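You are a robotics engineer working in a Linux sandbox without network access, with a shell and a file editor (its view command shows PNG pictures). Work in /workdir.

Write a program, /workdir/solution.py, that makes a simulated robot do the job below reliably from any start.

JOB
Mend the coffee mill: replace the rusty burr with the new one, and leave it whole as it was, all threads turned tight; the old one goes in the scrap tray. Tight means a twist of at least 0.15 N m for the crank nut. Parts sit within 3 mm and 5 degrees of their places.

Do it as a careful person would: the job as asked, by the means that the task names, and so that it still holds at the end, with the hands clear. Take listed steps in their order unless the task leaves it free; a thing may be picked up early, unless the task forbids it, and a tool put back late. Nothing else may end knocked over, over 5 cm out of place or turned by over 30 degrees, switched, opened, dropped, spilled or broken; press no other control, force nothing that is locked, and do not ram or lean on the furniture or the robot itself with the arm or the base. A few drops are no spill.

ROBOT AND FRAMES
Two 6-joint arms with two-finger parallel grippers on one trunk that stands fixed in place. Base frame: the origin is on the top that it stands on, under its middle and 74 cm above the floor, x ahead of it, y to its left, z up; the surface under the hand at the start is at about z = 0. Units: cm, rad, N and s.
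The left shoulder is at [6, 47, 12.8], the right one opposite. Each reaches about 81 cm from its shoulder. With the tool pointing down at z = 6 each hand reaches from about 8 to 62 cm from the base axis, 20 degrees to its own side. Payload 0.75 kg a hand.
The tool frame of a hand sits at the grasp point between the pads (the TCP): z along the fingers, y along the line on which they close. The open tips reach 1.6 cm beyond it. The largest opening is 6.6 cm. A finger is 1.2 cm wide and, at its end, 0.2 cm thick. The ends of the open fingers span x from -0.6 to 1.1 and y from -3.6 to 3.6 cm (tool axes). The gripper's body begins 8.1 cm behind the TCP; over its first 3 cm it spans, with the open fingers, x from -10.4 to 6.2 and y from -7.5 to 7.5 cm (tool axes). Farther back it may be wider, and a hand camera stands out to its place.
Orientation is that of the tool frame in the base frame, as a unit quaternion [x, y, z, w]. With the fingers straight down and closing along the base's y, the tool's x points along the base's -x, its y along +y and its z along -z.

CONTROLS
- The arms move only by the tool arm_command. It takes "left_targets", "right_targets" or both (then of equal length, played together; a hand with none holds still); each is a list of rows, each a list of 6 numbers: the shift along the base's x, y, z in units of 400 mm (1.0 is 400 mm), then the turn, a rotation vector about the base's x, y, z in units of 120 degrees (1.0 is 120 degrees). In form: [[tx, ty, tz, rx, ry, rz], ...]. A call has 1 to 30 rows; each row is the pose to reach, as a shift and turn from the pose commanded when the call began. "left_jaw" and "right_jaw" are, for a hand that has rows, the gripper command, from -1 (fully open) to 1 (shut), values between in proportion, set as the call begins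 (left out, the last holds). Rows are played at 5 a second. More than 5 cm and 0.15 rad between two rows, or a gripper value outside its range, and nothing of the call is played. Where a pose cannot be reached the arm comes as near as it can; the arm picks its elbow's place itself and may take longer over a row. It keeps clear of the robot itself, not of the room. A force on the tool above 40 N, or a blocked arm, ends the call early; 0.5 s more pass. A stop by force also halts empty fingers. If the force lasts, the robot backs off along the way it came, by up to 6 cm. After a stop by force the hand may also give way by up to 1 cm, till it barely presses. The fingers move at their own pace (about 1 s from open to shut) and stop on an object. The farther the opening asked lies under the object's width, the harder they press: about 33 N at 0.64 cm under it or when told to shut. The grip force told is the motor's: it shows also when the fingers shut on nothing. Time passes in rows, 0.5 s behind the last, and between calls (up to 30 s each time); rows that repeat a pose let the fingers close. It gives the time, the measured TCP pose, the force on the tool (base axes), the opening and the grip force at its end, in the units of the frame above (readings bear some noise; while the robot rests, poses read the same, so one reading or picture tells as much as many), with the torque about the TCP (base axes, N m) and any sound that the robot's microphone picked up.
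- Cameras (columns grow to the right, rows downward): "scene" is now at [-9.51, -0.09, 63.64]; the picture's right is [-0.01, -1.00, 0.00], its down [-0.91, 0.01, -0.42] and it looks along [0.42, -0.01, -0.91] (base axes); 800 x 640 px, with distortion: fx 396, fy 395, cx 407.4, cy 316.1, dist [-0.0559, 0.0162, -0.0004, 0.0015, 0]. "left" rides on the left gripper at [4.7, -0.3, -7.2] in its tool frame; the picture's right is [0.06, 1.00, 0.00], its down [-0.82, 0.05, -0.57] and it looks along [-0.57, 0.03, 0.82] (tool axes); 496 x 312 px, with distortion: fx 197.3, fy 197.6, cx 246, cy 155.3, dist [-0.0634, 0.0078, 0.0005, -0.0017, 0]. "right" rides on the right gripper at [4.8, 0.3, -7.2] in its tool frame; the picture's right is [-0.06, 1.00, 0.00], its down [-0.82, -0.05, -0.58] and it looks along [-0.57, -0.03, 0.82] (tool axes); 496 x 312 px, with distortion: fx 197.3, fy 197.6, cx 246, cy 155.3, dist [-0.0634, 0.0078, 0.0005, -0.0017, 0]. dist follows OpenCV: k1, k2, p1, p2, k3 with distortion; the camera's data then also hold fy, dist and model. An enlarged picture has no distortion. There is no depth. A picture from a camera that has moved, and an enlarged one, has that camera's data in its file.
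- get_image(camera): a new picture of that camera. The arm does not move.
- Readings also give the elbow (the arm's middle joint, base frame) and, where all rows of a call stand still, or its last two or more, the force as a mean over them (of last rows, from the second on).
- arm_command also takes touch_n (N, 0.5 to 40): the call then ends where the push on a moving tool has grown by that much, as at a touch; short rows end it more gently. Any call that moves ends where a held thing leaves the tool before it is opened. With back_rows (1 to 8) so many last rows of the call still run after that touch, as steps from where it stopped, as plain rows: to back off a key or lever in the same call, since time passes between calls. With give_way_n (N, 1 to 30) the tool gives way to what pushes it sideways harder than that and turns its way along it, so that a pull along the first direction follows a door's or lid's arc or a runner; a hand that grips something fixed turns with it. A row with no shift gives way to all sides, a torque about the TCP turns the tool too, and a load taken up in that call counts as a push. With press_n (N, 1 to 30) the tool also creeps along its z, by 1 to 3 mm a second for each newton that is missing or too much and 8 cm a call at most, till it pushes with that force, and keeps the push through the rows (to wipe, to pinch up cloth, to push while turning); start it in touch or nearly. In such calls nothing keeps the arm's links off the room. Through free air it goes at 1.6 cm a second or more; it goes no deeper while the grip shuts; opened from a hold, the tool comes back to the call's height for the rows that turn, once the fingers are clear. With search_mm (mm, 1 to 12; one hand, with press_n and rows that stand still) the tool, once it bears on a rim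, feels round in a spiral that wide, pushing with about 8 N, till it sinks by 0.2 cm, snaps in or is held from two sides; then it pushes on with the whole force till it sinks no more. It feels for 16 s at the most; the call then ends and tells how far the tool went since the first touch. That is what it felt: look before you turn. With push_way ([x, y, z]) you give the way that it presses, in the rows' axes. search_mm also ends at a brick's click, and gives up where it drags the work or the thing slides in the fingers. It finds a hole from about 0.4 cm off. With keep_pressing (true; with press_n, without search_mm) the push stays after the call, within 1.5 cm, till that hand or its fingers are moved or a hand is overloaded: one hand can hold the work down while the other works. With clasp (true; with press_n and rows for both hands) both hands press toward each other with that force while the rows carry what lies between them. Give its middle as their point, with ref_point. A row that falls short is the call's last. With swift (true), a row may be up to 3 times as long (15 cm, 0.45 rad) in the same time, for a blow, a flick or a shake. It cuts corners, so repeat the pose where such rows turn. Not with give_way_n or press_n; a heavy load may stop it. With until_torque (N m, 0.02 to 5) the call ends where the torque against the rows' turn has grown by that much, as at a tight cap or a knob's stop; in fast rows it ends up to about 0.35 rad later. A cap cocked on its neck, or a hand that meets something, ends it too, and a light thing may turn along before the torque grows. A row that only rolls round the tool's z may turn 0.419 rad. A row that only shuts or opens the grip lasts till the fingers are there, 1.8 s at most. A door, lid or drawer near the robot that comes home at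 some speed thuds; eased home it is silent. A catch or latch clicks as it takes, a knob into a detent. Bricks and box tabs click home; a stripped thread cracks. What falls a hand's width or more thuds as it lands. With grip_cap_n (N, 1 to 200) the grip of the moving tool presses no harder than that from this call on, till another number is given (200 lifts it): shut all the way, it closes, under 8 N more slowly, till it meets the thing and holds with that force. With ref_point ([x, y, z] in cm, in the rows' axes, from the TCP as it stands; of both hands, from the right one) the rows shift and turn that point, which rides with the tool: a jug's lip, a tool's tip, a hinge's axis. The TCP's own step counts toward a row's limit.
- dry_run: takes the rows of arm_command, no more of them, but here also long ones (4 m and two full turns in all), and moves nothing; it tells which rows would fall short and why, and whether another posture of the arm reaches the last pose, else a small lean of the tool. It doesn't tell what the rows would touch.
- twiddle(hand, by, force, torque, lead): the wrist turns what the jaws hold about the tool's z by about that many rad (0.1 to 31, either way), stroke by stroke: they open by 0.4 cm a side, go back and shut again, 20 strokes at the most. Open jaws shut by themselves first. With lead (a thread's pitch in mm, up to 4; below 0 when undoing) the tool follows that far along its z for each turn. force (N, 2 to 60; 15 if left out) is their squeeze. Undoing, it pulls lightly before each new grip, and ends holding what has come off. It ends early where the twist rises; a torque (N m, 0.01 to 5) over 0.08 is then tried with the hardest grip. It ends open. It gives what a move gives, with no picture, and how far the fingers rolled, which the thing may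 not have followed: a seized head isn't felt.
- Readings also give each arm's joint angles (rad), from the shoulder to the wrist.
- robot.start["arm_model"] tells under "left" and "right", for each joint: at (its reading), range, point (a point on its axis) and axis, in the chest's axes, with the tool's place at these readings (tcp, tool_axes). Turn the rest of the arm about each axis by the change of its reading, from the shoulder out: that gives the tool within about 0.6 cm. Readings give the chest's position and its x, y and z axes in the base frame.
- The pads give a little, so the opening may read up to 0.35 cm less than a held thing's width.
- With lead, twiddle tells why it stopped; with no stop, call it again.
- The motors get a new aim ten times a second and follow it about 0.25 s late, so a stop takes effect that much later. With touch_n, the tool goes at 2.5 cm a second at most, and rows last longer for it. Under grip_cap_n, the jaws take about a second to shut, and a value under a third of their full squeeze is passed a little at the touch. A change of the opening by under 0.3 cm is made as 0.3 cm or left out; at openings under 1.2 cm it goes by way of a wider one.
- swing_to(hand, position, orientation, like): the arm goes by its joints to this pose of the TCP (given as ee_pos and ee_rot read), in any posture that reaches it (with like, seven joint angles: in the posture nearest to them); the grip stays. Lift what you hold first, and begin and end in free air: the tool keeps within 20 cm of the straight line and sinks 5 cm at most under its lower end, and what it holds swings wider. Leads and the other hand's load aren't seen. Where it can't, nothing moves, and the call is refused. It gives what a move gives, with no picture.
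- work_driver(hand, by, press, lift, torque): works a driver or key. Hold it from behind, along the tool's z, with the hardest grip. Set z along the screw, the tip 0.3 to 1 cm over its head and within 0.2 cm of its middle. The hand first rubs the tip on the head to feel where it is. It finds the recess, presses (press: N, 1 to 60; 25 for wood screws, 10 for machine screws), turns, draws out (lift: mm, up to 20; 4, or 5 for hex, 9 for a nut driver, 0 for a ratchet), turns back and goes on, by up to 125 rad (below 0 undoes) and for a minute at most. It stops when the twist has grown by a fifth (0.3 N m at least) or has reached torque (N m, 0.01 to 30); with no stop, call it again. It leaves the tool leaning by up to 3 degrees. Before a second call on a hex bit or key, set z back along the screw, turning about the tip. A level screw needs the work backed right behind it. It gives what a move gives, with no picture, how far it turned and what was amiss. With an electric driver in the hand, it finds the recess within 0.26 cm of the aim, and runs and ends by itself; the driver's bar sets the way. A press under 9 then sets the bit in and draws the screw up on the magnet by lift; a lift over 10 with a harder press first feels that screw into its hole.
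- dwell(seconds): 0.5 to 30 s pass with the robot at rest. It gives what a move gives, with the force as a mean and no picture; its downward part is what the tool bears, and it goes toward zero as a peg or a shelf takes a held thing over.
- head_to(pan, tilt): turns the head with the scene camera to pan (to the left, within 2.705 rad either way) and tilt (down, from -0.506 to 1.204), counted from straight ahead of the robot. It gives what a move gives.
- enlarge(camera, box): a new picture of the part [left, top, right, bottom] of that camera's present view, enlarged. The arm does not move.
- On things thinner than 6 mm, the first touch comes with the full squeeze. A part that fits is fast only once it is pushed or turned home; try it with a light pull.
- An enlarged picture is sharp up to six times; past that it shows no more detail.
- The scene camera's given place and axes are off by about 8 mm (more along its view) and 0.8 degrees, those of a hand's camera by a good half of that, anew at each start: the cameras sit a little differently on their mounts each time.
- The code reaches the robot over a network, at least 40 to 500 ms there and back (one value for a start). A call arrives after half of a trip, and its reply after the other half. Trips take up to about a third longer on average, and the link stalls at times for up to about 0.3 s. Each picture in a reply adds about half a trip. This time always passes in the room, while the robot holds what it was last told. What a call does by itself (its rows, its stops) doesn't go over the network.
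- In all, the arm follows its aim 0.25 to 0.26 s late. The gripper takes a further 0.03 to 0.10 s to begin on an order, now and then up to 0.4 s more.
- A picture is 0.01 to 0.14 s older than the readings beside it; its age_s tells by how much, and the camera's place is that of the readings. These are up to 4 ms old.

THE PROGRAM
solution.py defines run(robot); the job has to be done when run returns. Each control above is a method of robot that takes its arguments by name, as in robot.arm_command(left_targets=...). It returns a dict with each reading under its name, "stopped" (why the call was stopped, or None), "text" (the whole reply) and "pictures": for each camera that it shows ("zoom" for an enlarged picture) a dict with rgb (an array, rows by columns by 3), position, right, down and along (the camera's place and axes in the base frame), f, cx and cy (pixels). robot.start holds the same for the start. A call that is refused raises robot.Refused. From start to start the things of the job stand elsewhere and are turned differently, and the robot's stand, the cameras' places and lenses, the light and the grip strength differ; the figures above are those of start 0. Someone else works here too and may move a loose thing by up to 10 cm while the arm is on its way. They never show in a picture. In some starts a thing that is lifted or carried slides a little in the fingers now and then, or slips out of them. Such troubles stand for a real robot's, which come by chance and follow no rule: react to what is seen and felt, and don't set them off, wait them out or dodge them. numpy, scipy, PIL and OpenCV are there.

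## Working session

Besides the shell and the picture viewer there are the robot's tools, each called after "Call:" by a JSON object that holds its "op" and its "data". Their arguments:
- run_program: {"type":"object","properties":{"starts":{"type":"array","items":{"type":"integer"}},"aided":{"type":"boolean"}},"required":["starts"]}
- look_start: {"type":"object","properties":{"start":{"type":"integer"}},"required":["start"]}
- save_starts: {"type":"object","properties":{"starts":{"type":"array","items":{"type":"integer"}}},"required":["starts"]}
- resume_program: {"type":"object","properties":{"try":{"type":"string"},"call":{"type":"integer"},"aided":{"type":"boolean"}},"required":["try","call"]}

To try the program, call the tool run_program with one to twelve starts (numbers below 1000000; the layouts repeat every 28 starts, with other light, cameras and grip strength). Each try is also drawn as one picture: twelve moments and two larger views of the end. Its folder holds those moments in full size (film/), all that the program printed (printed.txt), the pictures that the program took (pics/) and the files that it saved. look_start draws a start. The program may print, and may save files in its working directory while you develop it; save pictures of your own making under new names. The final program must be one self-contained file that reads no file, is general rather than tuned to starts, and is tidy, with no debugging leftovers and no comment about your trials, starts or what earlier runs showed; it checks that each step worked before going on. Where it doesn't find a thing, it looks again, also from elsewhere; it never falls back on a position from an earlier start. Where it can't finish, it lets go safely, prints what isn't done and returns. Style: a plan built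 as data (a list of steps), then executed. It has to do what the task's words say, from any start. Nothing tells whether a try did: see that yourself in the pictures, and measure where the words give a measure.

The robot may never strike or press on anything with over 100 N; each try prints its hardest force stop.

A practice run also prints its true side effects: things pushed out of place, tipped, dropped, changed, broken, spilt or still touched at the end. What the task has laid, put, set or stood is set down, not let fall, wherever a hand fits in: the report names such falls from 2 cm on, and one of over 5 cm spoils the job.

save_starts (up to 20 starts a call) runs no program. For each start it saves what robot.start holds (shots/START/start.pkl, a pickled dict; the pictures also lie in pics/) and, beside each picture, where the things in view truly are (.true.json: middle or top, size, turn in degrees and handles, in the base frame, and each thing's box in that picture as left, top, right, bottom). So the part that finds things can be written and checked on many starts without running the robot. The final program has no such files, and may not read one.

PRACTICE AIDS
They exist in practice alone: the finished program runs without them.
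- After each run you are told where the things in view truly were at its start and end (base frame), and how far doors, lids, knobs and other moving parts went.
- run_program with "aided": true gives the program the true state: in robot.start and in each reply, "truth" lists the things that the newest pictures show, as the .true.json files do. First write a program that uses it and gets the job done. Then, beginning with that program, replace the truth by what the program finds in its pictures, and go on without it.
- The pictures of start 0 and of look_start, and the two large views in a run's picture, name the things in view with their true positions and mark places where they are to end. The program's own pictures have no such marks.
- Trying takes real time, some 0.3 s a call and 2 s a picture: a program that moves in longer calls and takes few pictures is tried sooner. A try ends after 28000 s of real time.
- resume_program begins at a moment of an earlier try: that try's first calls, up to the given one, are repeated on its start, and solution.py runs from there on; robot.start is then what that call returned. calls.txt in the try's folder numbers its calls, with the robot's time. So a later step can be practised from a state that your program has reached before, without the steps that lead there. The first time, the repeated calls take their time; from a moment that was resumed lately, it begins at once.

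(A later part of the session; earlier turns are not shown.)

```bash
cd /workdir && cat job.py
```

```text
# ---------------------------------------------------------------- the job

PLAN = [
    ("survey", "new burr"),
    ("unscrew", "nut"),
    ("park", "nut"),
    ("park", "crank"),
    ("park", "ring"),
    ("park", "sleeve"),
    ("park", "hopper"),
    ("scrap", "rusty burr"),
    ("install", "new burr"),
    ("install", "hopper"),
    ("install", "sleeve"),
    ("install", "ring"),
    ("install", "crank"),
    ("install", "nut"),
    ("tighten", "nut"),
    ("finish", "rusty burr"),
]

PITCH = 0.12
THREAD = 0.75
STROKE = np.radians(240)
TIGHT = 0.15
CRANK_GRIP = np.radians(67.5)
CRANK_DRAG = np.radians(2)
TURNS = np.radians([0, 45, -45, 90, -90, 135, -135, 180])
LEANS = (0, 0.4, -0.4, -0.7)

# A way to grip or to put down: lay is how the tool will be turned when the part is put down again.
Option = namedtuple("Option", "cost tool width lay")


def backed(tool, distance):
    return tool @ rigid((0, 0, -distance))


def top_tool(part, place, yaw, tilt=0.0):
    """The tool's pose for gripping a part that stands at this place."""
    return placed(place[:3, 3] + (0, 0, part.grip - 1), yaw) @ rigid(turn=(0, tilt, 0)) @ DOWN @ rigid((-0.15, 0, -1))


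def top_grips(hand, part, place):
    """The ways to grip a part that stands at this place, the plain ones first; the others lean the tool."""
    if part.crank:
        yaws = [(yaw_of(place) + way * hand.side * CRANK_GRIP, 1 + way) for way in (-1, 1)]
    else:
        step = np.pi / 3 if part.name == "hopper" else np.pi / 6
        first = yaw_of(place) if part.period else 0
        yaws = [(yaw, 0.5 * abs(yaw)) for yaw in wrap(first + np.arange(0, 6.2, step))]
    return [Option(cost + 9 * abs(tilt), top_tool(part, place, yaw, tilt), part.width, rigid(turn=(0, tilt, 0)) @ DOWN if tilt else DOWN)
            for tilt in LEANS for yaw, cost in yaws]


def leaning_tool(part, frame, lean, width):
    """The tool's pose with the pads round the frame's origin, and the tips clear of what the part lies on."""
    tool = frame @ rigid(turn=lean) @ DOWN @ rigid((-0.3, 0, -0.85))
    floor = max(carry(part.place, part.hull)[:, 2].min(), 0)
    return raised(tool, max(floor + 0.1 - carry(tool, [(0.3, y, 1.6) for y in (-width / 2 - 0.8, width / 2 + 0.8)])[:, 2].min(), 0))


def righting_grips(part):
    """The ways to grip a fallen part with the tool leaning one way, to put it down leaning the other."""
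    _, about_y, y, z, width = part.fall
    axis = part.place[:3, 2]
    lean, heading = np.arccos(axis[2]), np.arctan2(axis[1], axis[0])
    if about_y == 180:
        ways = [(0, yaw_of(part.place) + turn, (0, 0, 0), (roll, 0, 0)) for turn in (np.pi / 2, -np.pi / 2) for roll in (0.84, -0.84)]
    else:
        swings = [(heading + turn, 0, 0.6, -0.88) for turn in (TURNS if axis[2] < -0.8 else [0])] + [(heading + np.pi, 1, -0.85, 0.6)]
        ways = [(cost + 3 * (1 - share), yaw, (0, share * first, 0), (0, np.clip(last, share * first - lean, share * first + lean), 0))
                for yaw, cost, first, last in swings for share in (1, 0.65, 0.3)]
    point = carry(part.place, (0, y, z))
    return [Option(cost + 0.1 * abs(wrap(yaw)), leaning_tool(part, placed(point, yaw), first, width), width, rigid(turn=last) @ DOWN)
            for cost, yaw, first, last in ways]


def shifting_grips(part):
    """The ways to grip a part that lies in a tight place, only to carry it into the open as it lies."""
    axis, options = part.place[:2, 2], []
    heading = np.arctan2(axis[1], axis[0]) if tilt_of(part.place) > 0.5 else 0
    for (y, corners), turn, tilt in product(part.bodies, TURNS, LEANS):
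        body = carry(part.place, solid(y, [(z, radius) for z, radius in corners if radius < 2.3]))
        frame = placed(body.mean(axis=0), heading + turn)
        across = carry(inv(frame), body)[:, 1]
        width = np.ptp(across)
        tool = leaning_tool(part, frame @ rigid((0, across.min() + width / 2, 0)), (0, tilt, 0), width)
        fingers = grid((0.6, 0.6), (0.6, 0.2), (2.5, 0.5))[:, None] + [(0.3, side * (width / 2 + 1), -0.9) for side in (-1, 1)]
        if not part.contains(carry(inv(part.place) @ tool, fingers)).any():
            options.append(Option(5 + 2 * abs(tilt) + 0.5 * width, tool, width, rigid(turn=(0, tilt, 0)) @ DOWN))
    return options


class Bench:
    """The hands, the mill and its parts, and the ways of finding where they are."""

    def __init__(self, robot):
        self.robot, self.parts = robot, make_parts()
        self.stack = [self.parts[name] for name in ("rusty burr", "hopper", "sleeve", "ring", "crank", "nut")]
        self.hands = Hand(robot, "left"), Hand(robot, "right")
        self.worker, self.scene_mill, self.first_scene, self.work_top = self.hands[1], np.eye(4), None, None
        self.rise, self.resets, self.news = 0.0, 0, np.zeros(MAP.shape[:2])

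    def other(self, hand):
        return self.hands[hand is self.hands[0]]

    def nearer(self, point):
        return self.hands[int(point[1] < 2.5)]

    def on_mill(self, name):
        return self.parts[name] in self.stack

    def rest(self, *hands):
        """Takes empty hands out of the way."""
        for hand in hands:
            goal = upright((24, 33 * hand.side, 27))
            if np.linalg.norm(gap(hand.pose, goal) * (1, 1, 1, 10, 10, 10)) > 2.5:
                hand.travel(goal)

    # ---- the scene

    def scene(self, box=None):
        if box is None:
            return Shot(self.robot.get_image(camera="scene")["pictures"]["scene"])
        return Shot(self.robot.enlarge(camera="scene", box=box)["pictures"]["zoom"], self.first_scene.top)

    def aligned(self, shot, hand):
        """A scene picture, shifted so that the mill stands in it where this hand has seen it."""
        shot = copy.copy(shot)
        shot.pose, shot.clear = rigid(hand.mill[:3, 3] - self.scene_mill[:3, 3]) @ shot.pose, shot.clear.copy()
        return shot

    def scene_tile(self, point, reach):
        """An enlarged scene picture of the work top round a point."""
        whole = self.first_scene
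        uv = whole.project(carry(inv(whole.pose), grid((reach, reach), (reach, reach), (0, 1)) + point))
        box = np.clip(np.r_[uv.min(axis=0), uv.max(axis=0)].round(), 0, np.tile(whole.size, 2))
        return self.aligned(self.scene(box.tolist()), self.worker)

    def seek(self, find, what):
        """Finds something in a scene picture without the hands in it, turning the head where need be."""
        self.rest(*self.hands)
        pan, tilt = self.robot.start["head pan, tilt"]
        found = find(self.scene())
        for turn in (0.35, -0.35):
            if found is None:
                self.robot.head_to(pan=pan + turn, tilt=tilt)
                found = find(self.scene())
                self.robot.head_to(pan=pan, tilt=tilt)
        if found is None:
            raise Mishap(f"the {what} is not to be seen")
        return found

    def seek_mill(self):
        """Tells the hands where the scene camera sees the mill, if that is a new place."""
        mill = self.seek(lambda shot: mill_in_scene(shot, self.on_mill("hopper")), "mill")
        dbg("scene mill", mill[:3, 3], np.degrees(yaw_of(mill)))
        if np.linalg.norm(gap(mill, self.scene_mill) * (1, 1, 1, 0, 0, 10)) > 1.5:
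            for hand in self.hands:
                hand.expect(rigid(hand.mill[:3, 3] - self.scene_mill[:3, 3]) @ mill)
            self.scene_mill, self.worker = mill, self.nearer(mill[:2, 3])

    def map_work_top(self):
        """Keeps a picture of the scene as it is at first, and the cells on which a part can lie."""
        self.first_scene = self.scene()
        self.work_top = largest_patch(bare_cells(self.first_scene, False, False)) & (np.linalg.norm(MAP, axis=-1) > 5)
        for hand in self.hands:
            self.work_top &= np.linalg.norm(MAP - hand.shoulder[:2], axis=-1) > 9

    def solids(self, hand, skip):
        """Points round each thing whose place is known, but for one part."""
        solids = [carry(hand.mill, points) for points in (MILL_FOOT, MILL_BODY, SPINDLE)]
        for part in self.parts.values():
            place = hand.mill @ placed((0, 0, part.seat), part.home_yaw or 0) if part in self.stack else part.place
            if part is not skip and place is not None:
                solids.append(carry(place, part.hull))
        return solids

    def masked(self, shot, solids, margin):
        for points in solids:
            wider = points[:, None] + grid((margin, margin), (margin, margin), (0, 1))
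            shot.cover(carry(inv(shot.pose), wider.reshape(-1, 3)))
        return shot

    def relief(self, hand, skip, fresh=False):
        """How high things stand on each cell of the map, but for one part. What is not bare is taken for a tray."""
        solids = self.solids(hand, skip)
        first = self.masked(self.aligned(self.first_scene, hand), solids, 0.6)
        bare = bare_cells(first, True, False)
        if fresh:
            bare = bare_cells(self.masked(self.aligned(self.scene(), hand), solids, 0.6), bare, bare)
        rims = 1.6 + widened(is_red(top_view(first, 1.0)) * top_view(first, 1.0, first.clear), 1.0)
        heights = np.float32(np.where(bare, 0, np.where(distance_transform_edt(~bare) * CELL < 2.2, rims, 0.4)))
        heights[0] = 40
        for points in sorted(solids, key=lambda points: points[:, 2].max()):
            cv2.fillConvexPoly(heights, cv2.convexHull(np.column_stack(cells_of(points)[::-1])), points[:, 2].max())
        return heights

    def choose(self, hand, part, options):
        """The cheapest option that keeps the hand clear of things and is in its reach, or None."""
        heights = widened(self.relief(hand, part), 0.4)
        points = np.array([[carry(backed(each.tool, back), hand_points(min(each.width + 1.6, 6.6))) for each in options] for back in (0, 3)])
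        costs = [each.cost for each in options] + 4 * overlap(heights, points[0])
        clear = overlap(heights * (heights > 5), points).max(axis=0) < 1.5
        for index in [i for i in np.argsort(costs) if clear[i]][:24]:
            tool = options[index].tool
            if hand.reaches([*hand.route(backed(tool, 5.5)), backed(tool, 2.5), backed(tool, -0.7)]):
                dbg("choose", hand.name, tool[:3, 3], np.degrees([hand.yaw(tool), tilt_of(tool)]), options[index].cost, costs[index], min(costs))
                return options[index]
        dbg("choose none", hand.name, clear.sum())
        return None

    # ---- the mill

    def mill_outline(self, mill):
        curves = body_outline(mill, self.on_mill("hopper"))
        if self.on_mill("hopper"):
            curves += [c.weighed(0.4) for c in rim(mill @ rigid((0, 0, PLATE_Z)))]
        if not self.on_mill("nut"):
            curves += tip_outline(mill)
        elif self.rise == 0:
            curves += nut_outline(mill @ rigid((0, 0, self.parts["nut"].seat)))[:3]
        return curves

    def glance(self, hand, margin=1.2, least=0.62):
        """Looks at the mill from where the hand is; gives the picture if the mill is in it."""
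        shot = hand.look(carry(hand.mill, MILL_FOOT + MILL_BODY + SPINDLE), margin)
        if hand.part:
            shot.cover(carry(inv(hand.mount) @ hand.hold, hand.part.hull))
        seen = hand.sight(shot, self.mill_outline, 0.62, False) or hand.sight(shot, self.mill_outline, least, True)
        return shot if seen else None

    def sight(self, hand, margin=1.2):
        shot = self.glance(hand, margin) or self.glance(hand, margin + 4, 0.48)
        if shot is None:
            raise Mishap("the mill is not where it was")
        return shot

    def view_mill(self, hand, yaw, height, **options):
        """Goes over the mill and looks at it, once more if it has been moved."""
        self.rest(self.other(hand))
        for _ in range(3):
            was = hand.mill
            hand.travel(hand.mill @ upright((0, 0, height), yaw) @ rigid((1.5, 0, 0)), **options)
            shot = self.sight(hand)
            if np.linalg.norm(gap(hand.mill, was)[:2]) < 1.5:
                break
        return shot

    def inspect(self, hand, part, shot, play=0.25):
        """The part's pose in the mill's frame, from this picture of the mill or else from other sides."""
        low = part.seat + self.rise * (part.name == "nut") - play
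        high = TIP_Z if part.tumbled else low + 2 * play
        lean = 0.05 if part.crank else 0.01
        for yaw in (None, -hand.side * 0.8, hand.side * 0.5):
            if yaw is not None:
                shot = self.view_mill(hand, yaw, 23)
            guess = inv(shot.pose) @ hand.mill @ placed((0, 0, (low + high) / 2), part.home_yaw or 0)
            fit = find_part(shot, part, guess, (0.1, 0.1, (high - low) / 2), [0.05, 0.05, 0.3, lean, lean, 0.1], np.pi)
            if fit and fit.share > (0.5 if part.tumbled else 0.4):
                part.tumbled = False
                return inv(hand.mill) @ shot.pose @ fit.pose
        part.tumbled = True
        self.search(part)
        self.stack.remove(part)
        raise Mishap(f"the {part.name} is not on the spindle")

    def crank_turn(self, hand):
        """How the crank stands in the mill's frame while the nut clamps it."""
        for yaw in (-0.6, 0.0, 0.9):
            shot = self.view_mill(hand, yaw, 24.5, opening=6.6)
            fit = find_clamped_crank(shot, inv(shot.pose) @ raised(hand.mill, self.parts["crank"].seat))
            dbg("crank", fit.share, fit.support, np.degrees(yaw_of(inv(hand.mill) @ shot.pose @ fit.pose)), tru("crank"))
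            if fit.share > 0.45 and fit.support > 18:
                return yaw_of(inv(hand.mill) @ shot.pose @ fit.pose)
        raise Mishap("the crank is not to be seen")

    # ---- loose parts

    def spot(self, shot, hand, part, point, reach):
        """The best fit of a loose part within reach of a point, with its place; or None."""
        fits = []
        for fit in find_loose(self.masked(shot, self.solids(hand, part) + part.decoys, 0.1), part, point, reach):
            fit.place = shot.pose @ fit.pose
            cell = cells_of(carry(fit.place, part.hull.mean(axis=0)))
            fit.score += part.tumbled * (self.news[cell] - 0.15)
            fits += [fit] * bool(fit.score > 0.55 and self.work_top[cell])
        return max(fits, key=lambda fit: fit.score, default=None)

    def see(self, hand, part, reach):
        """Looks with the hand round the part's place, and corrects that; tells whether the part was seen."""
        middle = part.middle()
        fit = self.spot(hand.look(carry(part.place, part.hull), reach), hand, part, middle, reach + 2.3 * part.crank + part.tumbled)
        if fit:
            part.place, part.fall = fit.place, fit.fall
        return fit is not None

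    def new_things(self, part):
        """Up to three points of the top where something lies that was not there at first; fits there count for more."""
        first = self.aligned(self.first_scene, self.worker)
        now = self.masked(self.aligned(self.scene(), self.worker), self.solids(self.worker, part) + part.decoys, 0.8)
< truncated lines 305-465 >
...it well in the fingers")

    def take(self, hand, part):
        """Gets a part into this hand, passed on by the other one if it is out of reach."""
        other = self.other(hand)
        if self.pick(hand, part):
            return
        if self.pick(other, part):
            self.put_aside(other, shared=True)
            part.place = rigid(hand.mill[:3, 3] - other.mill[:3, 3]) @ part.place
            self.rest(other)
            if self.pick(hand, part):
                return
        if part not in self.stack:
            part.place, part.decoys = None, [*part.decoys, carry(part.place, part.hull)]
        raise Mishap(f"the {part.name} is out of reach")

    def resting_tool(self, hand):
        """The tool's pose, at no yaw, that rests the held part on a level top at the origin."""
        attitude = hand.lay @ hand.hold
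        if attitude[2, 2] > 0.97:
            attitude = placed((0, 0, 0), yaw_of(attitude))
        tool = attitude @ inv(hand.hold)
        hull = carry(attitude, hand.part.hull)
        lowest = min(hull[:, 2].min(), carry(tool, hand_points(hand.width + 1.6))[:, 2].min())
        return rigid(-np.r_[hull.mean(axis=0)[:2], lowest]) @ tool

    def put_aside(self, hand, shared=False):
        """Puts the held part down where it has room, near the mill; shared: within reach of both hands."""
        heights = self.relief(hand, hand.part, fresh=True)
        margins = [(widened(heights, margin), weight) for margin, weight in ((0.8, 12), (1.6, 3), (2.8, 0.6))]
        cells = np.insert(MAP[::2, ::2].reshape(-1, 2), 2, 0, axis=1)
        away = np.linalg.norm(cells - hand.mill[:3, 3], axis=1)
        cost = away + 3 * np.maximum(14.5 - away, 0) + 12 * (np.abs(cells[:, 1]) < 10) * (not shared)
        cost += 1.5 * np.maximum(22 - np.linalg.norm(cells, axis=1), 0) + np.maximum(9 - cells[:, 0], 0)
        fit = (np.linalg.norm(cells, axis=1) > 14) & (cells[:, 0] > 5)
        for arm in self.hands if shared else [hand]:
            reach = np.linalg.norm(cells[:, :2] - arm.shoulder[:2], axis=1)
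            cost += 3 * np.maximum(reach - 52, 0) + 2 * np.maximum(24 - reach, 0)
            fit &= reach < 55.5
        cells, cost, options = cells[fit], cost[fit], []
        for turn in TURNS:
            tool = placed((0, 0, 0), turn) @ self.resting_tool(hand)
            hull = carry(tool @ hand.hold, hand.part.hull[::2])
            points = np.vstack([hull * (1, 1, 0), (0, 0, 0), carry(tool, hand_points(hand.width + 1.6))])
            total = cost + sum(weight * overlap(wide, cells[:, None] + points) for wide, weight in margins)
            total += (4 if hand.lay is DOWN else 0.5) * abs(turn)
            options += [Option(total[i], rigid(cells[i]) @ tool, hand.width, None) for i in peaks(cells, 1 / total, 5, 2)]
        self.set_down(hand, options)

    def set_down(self, hand, options):
        """Lowers the held part to the best of these places, lets go and looks whether it stands there."""
        part, option = hand.part, self.choose(hand, hand.part, options)
        if option is None:
            raise Mishap(f"there is no room for the {part.name}")
        place = option.tool @ hand.hold
        hand.travel(raised(option.tool, 2.5))
        sure = self.check_hold(hand)
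        goal = place @ inv(hand.hold)
        hand.go(raised(goal, 0.8), pace=1.0, rest=False)
        hand.go(raised(goal, -0.3), pace=0.3)
        dbg("down", hand, goal)
        self.let_go(hand)
        part.place, part.tumbled, hand.trim = place, not sure, hand.trim * sure
        hand.go(raised(goal, 5.5), pace=1.5)
        if sure and not self.see(hand, part, 2):
            part.tumbled = True

    def thread_on(self, hand):
        """Lowers the held part over the spindle, down to its seat."""
        part, yaw = hand.part, yaw_of(DOWN @ hand.hold)
        if part.period and part.home_yaw is not None:
            yaw += wrap(part.home_yaw + CRANK_DRAG * part.crank - yaw, part.period)
        lean = CRANK_LEAN if part.crank else np.eye(4)
        seat = part.seat + THREAD * (part.name == "nut")

        def over(z):
            return hand.mill @ placed((0, 0, z), yaw) @ inv(hand.hold @ lean)

        hand.travel(over(TIP_Z + 2.2) @ rigid((0, 8 * hand.side, 0) if part.name == "hopper" else (-2.2, 0, 0)))
        if not self.check_hold(hand) or hand.hold[2, 2] > -0.97:
            raise Mishap(f"the {part.name} sits badly in the fingers")
        self.sight(hand)
        hand.go(over(TIP_Z + 2.2), over(TIP_Z + 0.7))
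        for _ in range(3):
            goal = over(TIP_Z + 0.7)
            hand.settle(goal, 0.05)
            self.check_hold(hand)
            if np.linalg.norm(gap(over(TIP_Z + 0.7), goal)[:2]) < 0.06:
                break
        dbg("over", hand, over(TIP_Z + 0.7))
        for depth, enough in ((0.8, 0.55), (1.2, 0.45)):
            hand.go(over(TIP_Z - depth), pace=0.25)
            self.check_hold(hand)
            foot = inv(hand.mill) @ hand.pose @ hand.hold @ lean
            dbg("in", hand, over(TIP_Z - depth))
            dbg("foot", foot[:3, 3], np.degrees(foot[:2, 2]))
            if foot[2, 3] < max(TIP_Z - enough, seat + 0.2):
                break
        else:
            raise Mishap(f"the {part.name} does not go over the spindle")
        if part.name != "nut":
            hand.go(over(seat - 0.25), pace=0.5)
            dbg("seat", hand, over(seat))
        self.let_go(hand)
        self.stack.append(part)

    def check_seat(self, hand, part):
        """Sees that the part sits at its height on the spindle, and turns it to how it stood before."""
        for _ in range(4):
            if np.linalg.norm(gap(hand.pose, hand.mill)[:2]) < 2.5:
                hand.go(raised(hand.pose, 21.5 - hand.pose[2, 3]), pace=2.0)
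                shot = self.sight(hand)
            else:
                shot = self.view_mill(hand, -hand.side * CRANK_GRIP * part.crank, 22.5)
            seat, wrong = self.inspect(hand, part, shot, 0.6), 0.0
            if part.period and part.home_yaw is not None:
                wrong = wrap(yaw_of(seat) - part.home_yaw - CRANK_DRAG * part.crank, part.period)
            dbg("sits", seat[2, 3] - part.seat, np.degrees(wrong))
            if seat[2, 3] < part.seat + 0.35 and abs(wrong) < (0.03 if part.crank else 0.05):
                return
            tool = self.grip_on_spindle(hand, part, seat)
            tool[2, 3] = part.seat + part.grip
            hand.go(tool @ rigid(turn=(0, 0, wrong)), pace=0.4)
            self.let_go(hand)
            self.stack.append(part)
        raise Mishap(f"the {part.name} does not sit well")

    def recover(self):
        """After a mishap: gets the hands into free air, puts down what they hold, and looks for the mill anew."""
        for hand in self.hands:
            hand.trim = np.zeros(6)
            hand.sync()
            part, at_spindle = hand.part, np.linalg.norm(gap(hand.pose, hand.mill)[:2]) < 2.5
            if part and not hand.holds():
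                hand.part, part.tumbled = None, True
                if at_spindle:
                    self.stack.append(part)
                    self.rise -= 0.1 * (part.name == "nut")
            if not hand.part:
                hand.jaws(min(max(hand.opening + 1, 3.4), 6.6))
            if at_spindle:
                hand.go(raised(hand.pose, max(0, TIP_Z + 1.8 + (part.grip if part else 2) - hand.pose[2, 3])), pace=0.9)
        for hand in self.hands:
            if hand.part:
                self.put_aside(hand)
        self.seek_mill()


class Job(Handler):
    """The steps of the plan. Each can be begun again after a mishap."""

    def survey(self, burr):
        """Each hand looks at the mill from several sides; then the new burr is found."""
        self.seek_mill()
        self.map_work_top()
        helper = self.other(self.worker)
        for yaw in (1.5, 0.5):
            helper.travel(helper.mill @ upright((0, 7 * helper.side, 23), -helper.side * yaw))
            self.sight(helper, 5)
        for yaw, height in ((0, 25), (0, 22), (1.5, 23)):
            self.view_mill(self.worker, -self.worker.side * yaw, height)
        self.parts["crank"].home_yaw, burr.home_yaw = self.crank_turn(self.worker), 0.0
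        self.search(burr)
        if not self.locate(self.nearer(burr.middle()), burr):
            burr.decoys.append(carry(burr.place, burr.hull))
            raise Mishap("the new burr is out of reach")

    def nut_height(self, hand, nut, shot):
        """How far over its seat the nut is seen to be."""
        height = self.inspect(hand, nut, shot)[2, 3] - nut.seat
        dbg("nut", height, self.rise)
        return height

    def stroke(self, hand, nut, way, **options):
        """Takes hold of the nut and turns it that way (1 undoes); tells whether it ran free to the end."""
        yaw = -hand.side * np.radians(40) - way * STROKE / 2
        if np.linalg.norm(hand.pose[:3, 3] - carry(hand.mill, (0, 0, nut.seat + nut.grip))) > 2:
            shot = self.view_mill(hand, yaw, 22, opening=4.2)
        else:
            hand.roll(yaw - hand.yaw(hand.pose), pace=0.4)
            shot = self.sight(hand)
        self.rise += 0.3 * (self.nut_height(hand, nut, shot) - self.rise)
        goal = upright(carry(hand.mill, (0, 0, nut.seat + self.rise + nut.grip)), yaw)
        if np.linalg.norm(gap(goal, hand.pose)[:3]) > 1:
            hand.go(raised(goal, 2), goal, pace=1.0)
        hand.settle(goal, 0.1)
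        self.clasp(hand, nut, 20)
        height = hand.pose[2, 3]
        free = hand.roll(way * STROKE, rise=0.08 * way - 0.17, **options)
        dbg("turned", hand)
        if hand.pose[2, 3] > height + 0.22:
            hand.lower(raised(hand.pose, height - hand.pose[2, 3]), 0.3)
            dbg("lowered", hand)
        hand.jaws(4.2)
        self.rise += way * PITCH * STROKE / (2 * np.pi) * free
        return free

    def clasp(self, hand, nut, force):
        hand.jaws(0, grip_cap_n=force)
        dbg("shut", hand)
        if abs(hand.opening - nut.width) > 0.3:
            raise Mishap("the fingers missed the nut")

    def pull_tight(self, hand, nut):
        """Creeps on with the hardest grip; gives the twist reached beyond the wrist's friction."""
        def creep():
            hand.roll(-0.04)
            return hand.last[hand.name + "_torque"][2]

        hand.roll(-hand.side * np.radians(10) - hand.yaw(hand.pose), pace=0.4)
        hand.settle(upright(carry(hand.mill, (0, 0, nut.seat + nut.grip)), hand.yaw(hand.pose)), 0.1)
        friction = np.mean([creep() for _ in range(6)][2:])
        self.clasp(hand, nut, 200)
        readings, best = [friction], 0.0
        for _ in range(24):
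            readings.append(creep())
            twist = np.mean(readings[-2:]) - friction
            best = max(best, twist)
            if best > 1.7 * TIGHT or (best > 1.3 * TIGHT and twist < best - 0.08):
                break
        dbg("twist", friction, best, np.array(readings), hand.opening)
        hand.jaws(4.2)
        return best

    def unscrew(self, nut):
        for _ in range(18):
            if nut not in self.stack or self.rise >= THREAD + 0.07:
                self.rise = THREAD
                return
            self.stroke(self.worker, nut, 1)
        raise Mishap("the nut does not come up")

    def park(self, part):
        if part.name == "nut" and self.rise < THREAD:
            self.unscrew(part)
        self.take(self.worker, part)
        self.put_aside(self.worker)

    def scrap(self, part):
        """Stands the part in the scrap tray, until it is seen there."""
        for _ in range(4):
            middle, filled = self.seek(tray_in_scene, "scrap tray")
            dbg("tray", middle, filled)
            if filled and part not in self.stack:
                return
            hand = self.nearer(middle)
            self.take(hand, part)
            middle = middle + hand.mill[:3, 3] - self.scene_mill[:3, 3]
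            self.set_down(hand, [Option(abs(turn), placed(middle, turn) @ self.resting_tool(hand), hand.width, None) for turn in TURNS])
        raise Mishap(f"the {part.name} is not in the scrap tray")

    def install(self, part):
        if part not in self.stack:
            self.take(self.worker, part)
            self.thread_on(self.worker)
        if part.name == "nut":
            self.rise = THREAD
            self.nut_height(self.worker, part, self.view_mill(self.worker, 0, 22))
        else:
            self.check_seat(self.worker, part)

    def tighten(self, nut):
        """Turns the nut down and tight; begins anew if the crank has been dragged from its place."""
        hand, crank = self.worker, self.parts["crank"]
        if nut not in self.stack:
            self.check_seat(hand, crank)
            self.install(nut)
        for _ in range(20):
            free = self.stroke(hand, nut, -1, pace=0.2, until_torque=0.17)
            if (not free or self.rise < -0.15) and self.pull_tight(hand, nut) > 1.3 * TIGHT:
                break
        else:
            raise Mishap("the nut does not come tight")
        hand.go(raised(hand.pose, 3))
        if self.nut_height(hand, nut, self.sight(hand)) > 0.3:
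            raise Mishap("the nut binds before it is down")
        self.rise = 0.0
        if abs(wrap(self.crank_turn(hand) - crank.home_yaw)) > np.radians(4):
            self.resets += 1
            if self.resets > 2:
                raise Mishap("the crank does not point as it did")
            self.park(nut)
            self.tighten(nut)

    def finish(self, burr):
        """Sees that the old burr is still in the tray, and takes the hands away."""
        self.scrap(burr)
        self.rest(*self.hands)

    def attempt(self, *actions):
        """Tells whether the actions went through without a mishap."""
        try:
            for action in actions:
                action()
            return True
        except (Mishap, self.robot.Refused) as mishap:
            print("mishap:", mishap)
            dbg("MISHAP", mishap)
            return False

    def do(self, step, name):
        def action():
            getattr(self, step)(self.parts[name])

        return self.attempt(action) or any(self.attempt(self.recover, action) for _ in range(6))

    def give_up(self):
        """Puts down what is held, by touch if it finds no better way, and takes the hands away."""
        self.attempt(self.recover)
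        for hand in self.hands:
            if hand.part:
                self.attempt(lambda: hand.go(raised(hand.pose, 1.7 - hand.pose[2, 3]), pace=0.5, touch_n=12))
                self.attempt(lambda: self.let_go(hand))
            self.attempt(lambda: self.rest(hand))


def run(robot):
    job = Job(robot)
    for index, (step, name) in enumerate(PLAN):
        if not job.do(step, name):
            job.give_up()
            print("not done:", "; ".join(f"{step} ({name})" for step, name in PLAN[index:]))
            return
    print("done")
```

```bash
cd /workdir && sed -n 298,470p job.py
```

```text
            part.place, part.fall = fit.place, fit.fall
        return fit is not None

    def new_things(self, part):
        """Up to three points of the top where something lies that was not there at first; fits there count for more."""
        first = self.aligned(self.first_scene, self.worker)
        now = self.masked(self.aligned(self.scene(), self.worker), self.solids(self.worker, part) + part.decoys, 0.8)
        colours = top_view(first, 1)
        arms = cv2.erode(np.uint8((light(colours) < 0.35) & (np.abs(warmth(colours)) < 0.2)), np.ones((4, 4)))
        gain = (detail(now) - 1.3 * detail(first) - 0.004) * (1 - widened(arms, 3)) * self.work_top
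        self.news = 0.29 * ramp(widened(gain, 1.5), 0.008, 0.025)
        cells = np.insert(MAP.reshape(-1, 2), 2, 0, axis=1)
        dbg("new", [(*cells[i, :2].round().tolist(), round(float(gain.ravel()[i]), 4)) for i in peaks(cells, gain.ravel(), 6, 5)])
        return cells[peaks(cells, gain.ravel(), 6, 3)]

    def search(self, part):
        """Looks for a part where something new lies, then all over the top, then with the hands round the mill."""
        def from_above(point, reach):
            return self.spot(self.scene_tile(point, reach + 2), self.worker, part, point, reach)

        def from_hand(hand, x, yaw):
            tool = hand.mill @ upright((x, 10 * hand.side, 21), yaw)
            point = carry(tool, (-5, 0, 21))
            self.rest(self.other(hand))
            hand.travel(tool, opening=6.6)
            return self.spot(hand.look(np.array([point]), 15), hand, part, point, 13)

        self.rest(*self.hands)
        best = None
        for looks in ((from_above(point, 4 + 1.2 * part.hull[:, 0].max()) for point in self.new_things(part)),
                      (from_above((x, y, 0), 15) for x in (34, 8) for y in (-41, -14, 14, 41)),
                      (from_hand(hand, x, -hand.side * yaw) for hand in self.hands for x, yaw in ((9.5, 1.57), (3, 0)))):
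            for fit in filter(None, looks):
                best = fit if best is None or fit.score > best.score else best
                if best.score > 0.8 + 0.14 * part.tumbled:
                    break
            if best and best.score > 0.68:
                break
        if best is None:
            part.decoys = []
            raise Mishap(f"the {part.name} is not to be seen")
        part.place, part.fall = best.place, best.fall

    def locate(self, hand, part):
        """Brings the open hand over a loose part and finds how it lies; tells whether it is in reach."""
        for _ in range(6):
            if part.place is None:
                self.search(part)
            middle = part.middle()
            place = placed(middle) if part.fall else placed(part.place[:3, 3] * (1, 1, 0), yaw_of(part.place))
            options = top_grips(hand, part, raised(place, 2 * part.tumbled))
            over = self.choose(hand, part, options + [each._replace(cost=each.cost + 9, tool=raised(each.tool, 5)) for each in options])
            if over is None:
                return False
            self.rest(self.other(hand))
            hand.travel(backed(over.tool, 5.5), opening=6.6 if part.tumbled else part.width + 1.6)
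            if self.see(hand, part, 3):
                if np.linalg.norm(part.middle() - middle) < 1.5:
                    return True
                continue
            hand.go(raised(hand.pose, np.clip(hand.ceiling(hand.pose) - hand.pose[2, 3] - 1, 0, 8)))
            if not self.see(hand, part, 13):
                part.decoys += [carry(part.place, part.hull)] * part.tumbled
                part.place, part.tumbled = None, True
        raise Mishap(f"the {part.name} is not to be found")


class Handler(Bench):
    """Takes parts, puts them down and threads them on the spindle."""

    def check_hold(self, hand):
        """Finds how the part sits in the fingers; tells whether that could be seen."""
        part = hand.part
        if not hand.holds():
            raise Mishap(f"the {part.name} is not in the fingers")
        if hand.lay is not DOWN:
            return False
        shot = hand.look(carry(hand.pose @ hand.hold, part.hull), 0.6)
        for reach, lean in (((0.5, 0.5, 0.36), 0.025), ((0.9, 0.3, 0.84), 0.1)):
            fit = find_part(shot, part, inv(hand.mount) @ hand.hold, reach, [0.3, 0.3, 0.2, lean, lean, 0.1], 8 * lean)
            if fit and fit.share > 0.4:
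                hand.hold = hand.mount @ fit.pose
                return True
        return False

    def grip(self, hand, part, option):
        """Comes at a part along the fingers and takes hold."""
        hand.go(backed(option.tool, 2), opening=min(option.width + 1.6, 6.6))
        hand.settle(backed(option.tool, 2), 0.12)
        hand.lower(option.tool, 0.7)
        dbg("at", hand, option.tool)
        before, part.tumbled = hand.pose, True
        if np.linalg.norm(gap(option.tool, before)[:3]) > 0.6:
            raise Mishap(f"the fingers do not get round the {part.name}")
        hand.jaws(0, grip_cap_n=200)
        dbg("shut", hand)
        if abs(hand.opening - option.width) > (0.3 if option.lay is DOWN else 0.4 * option.width):
            raise Mishap(f"the fingers missed the {part.name}")
        place = part.place if part.period or part.fall else placed(part.place[:3, 3], hand.yaw(before))
        hand.part, hand.hold, hand.width, hand.lay = part, inv(before) @ place, hand.opening, option.lay
        hand.hold[1, 3] *= option.lay is not DOWN
        part.place, part.fall, part.tumbled, part.decoys = None, None, False, []

    def let_go(self, hand):
        hand.jaws(min(hand.width + 1.6, 6.6))
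        hand.part = None

    def grip_on_spindle(self, hand, part, seat):
        """Takes hold of a part that was seen at this pose in the mill's frame; gives the tool's pose."""
        z = max(seat[2, 3] - 0.35, part.seat + self.rise * (part.name == "nut"))
        part.place, part.fall = hand.mill @ placed((0, 0, z), yaw_of(seat)), None
        yaw = yaw_of(part.place) - hand.side * CRANK_GRIP if part.crank else wrap(yaw_of(part.place), part.period) if part.period else 0
        tool = top_tool(part, part.place, yaw)
        self.grip(hand, part, Option(0, tool, part.width, DOWN))
        self.stack.remove(part)
        return tool

    def take_off(self, hand, part):
        """Lifts the uppermost part off the spindle."""
        shot = self.view_mill(hand, -hand.side * CRANK_GRIP * part.crank, 22.5, opening=part.width + 1.6)
        seat = self.inspect(hand, part, shot)
        if part.home_yaw is None:
            part.home_yaw = yaw_of(seat)
        tool = self.grip_on_spindle(hand, part, seat)
        hand.go(raised(tool, TIP_Z + 1.8 + part.grip - tool[2, 3]), pace=0.9)
        self.check_hold(hand)
        if part.name == "nut" and not self.glance(hand):
            hand.go(tool, pace=0.3)
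            self.let_go(hand)
            self.stack.append(part)
            self.rise -= 0.2
            raise Mishap("the nut is still on its thread")

    def aim_anew(self, hand, part, option):
        """The same grip, shifted by what the hand sees once it leans and points that way."""
        hand.travel(backed(option.tool, 5.5), opening=6.6)
        place, fall, point = part.place, part.fall, carry(option.tool, (0.3, 0, 0.85))
        if self.see(hand, part, 1.5) and part.fall == fall and place[:3, 2] @ part.place[:3, 2] > 0.9:
            held = carry(inv(place), point) * (part.crank, part.crank, 1)
            shift = (carry(part.place, held) - carry(place, held)) * (1, 1, fall is None)
            dbg("anew", shift)
            if np.linalg.norm(shift) < 1.2:
                part.place = rigid(shift) @ place
                return option._replace(tool=rigid(shift) @ option.tool)
        part.place, part.fall = place, fall
        return option

    def pick(self, hand, part):
        """Picks a part up, first standing it up in the open if need be; tells whether it was in reach."""
        if part in self.stack:
            if hand is not self.worker and hand.ceiling(hand.mill) < 24.5:
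                return False
            self.take_off(hand, part)
            return True
        for _ in range(8):
            if not self.locate(hand, part):
                return False
            option = self.choose(hand, part, (righting_grips(part) if part.fall else top_grips(hand, part, part.place)) + shifting_grips(part))
            if option is None:
                return False
            if part.fall or np.linalg.norm(gap(backed(option.tool, 5.5), hand.pose)[3:]) > 0.3:
                option = self.aim_anew(hand, part, option)
            self.grip(hand, part, option)
            hand.go(raised(hand.pose, 3), pace=1.0)
            if self.check_hold(hand):
                return True
            self.put_aside(hand)
        raise Mishap(f"the {part.name} does not come to sit well in the fingers")

    def take(self, hand, part):
        """Gets a part into this hand, passed on by the other one if it is out of reach."""
        other = self.other(hand)
        if self.pick(hand, part):
```

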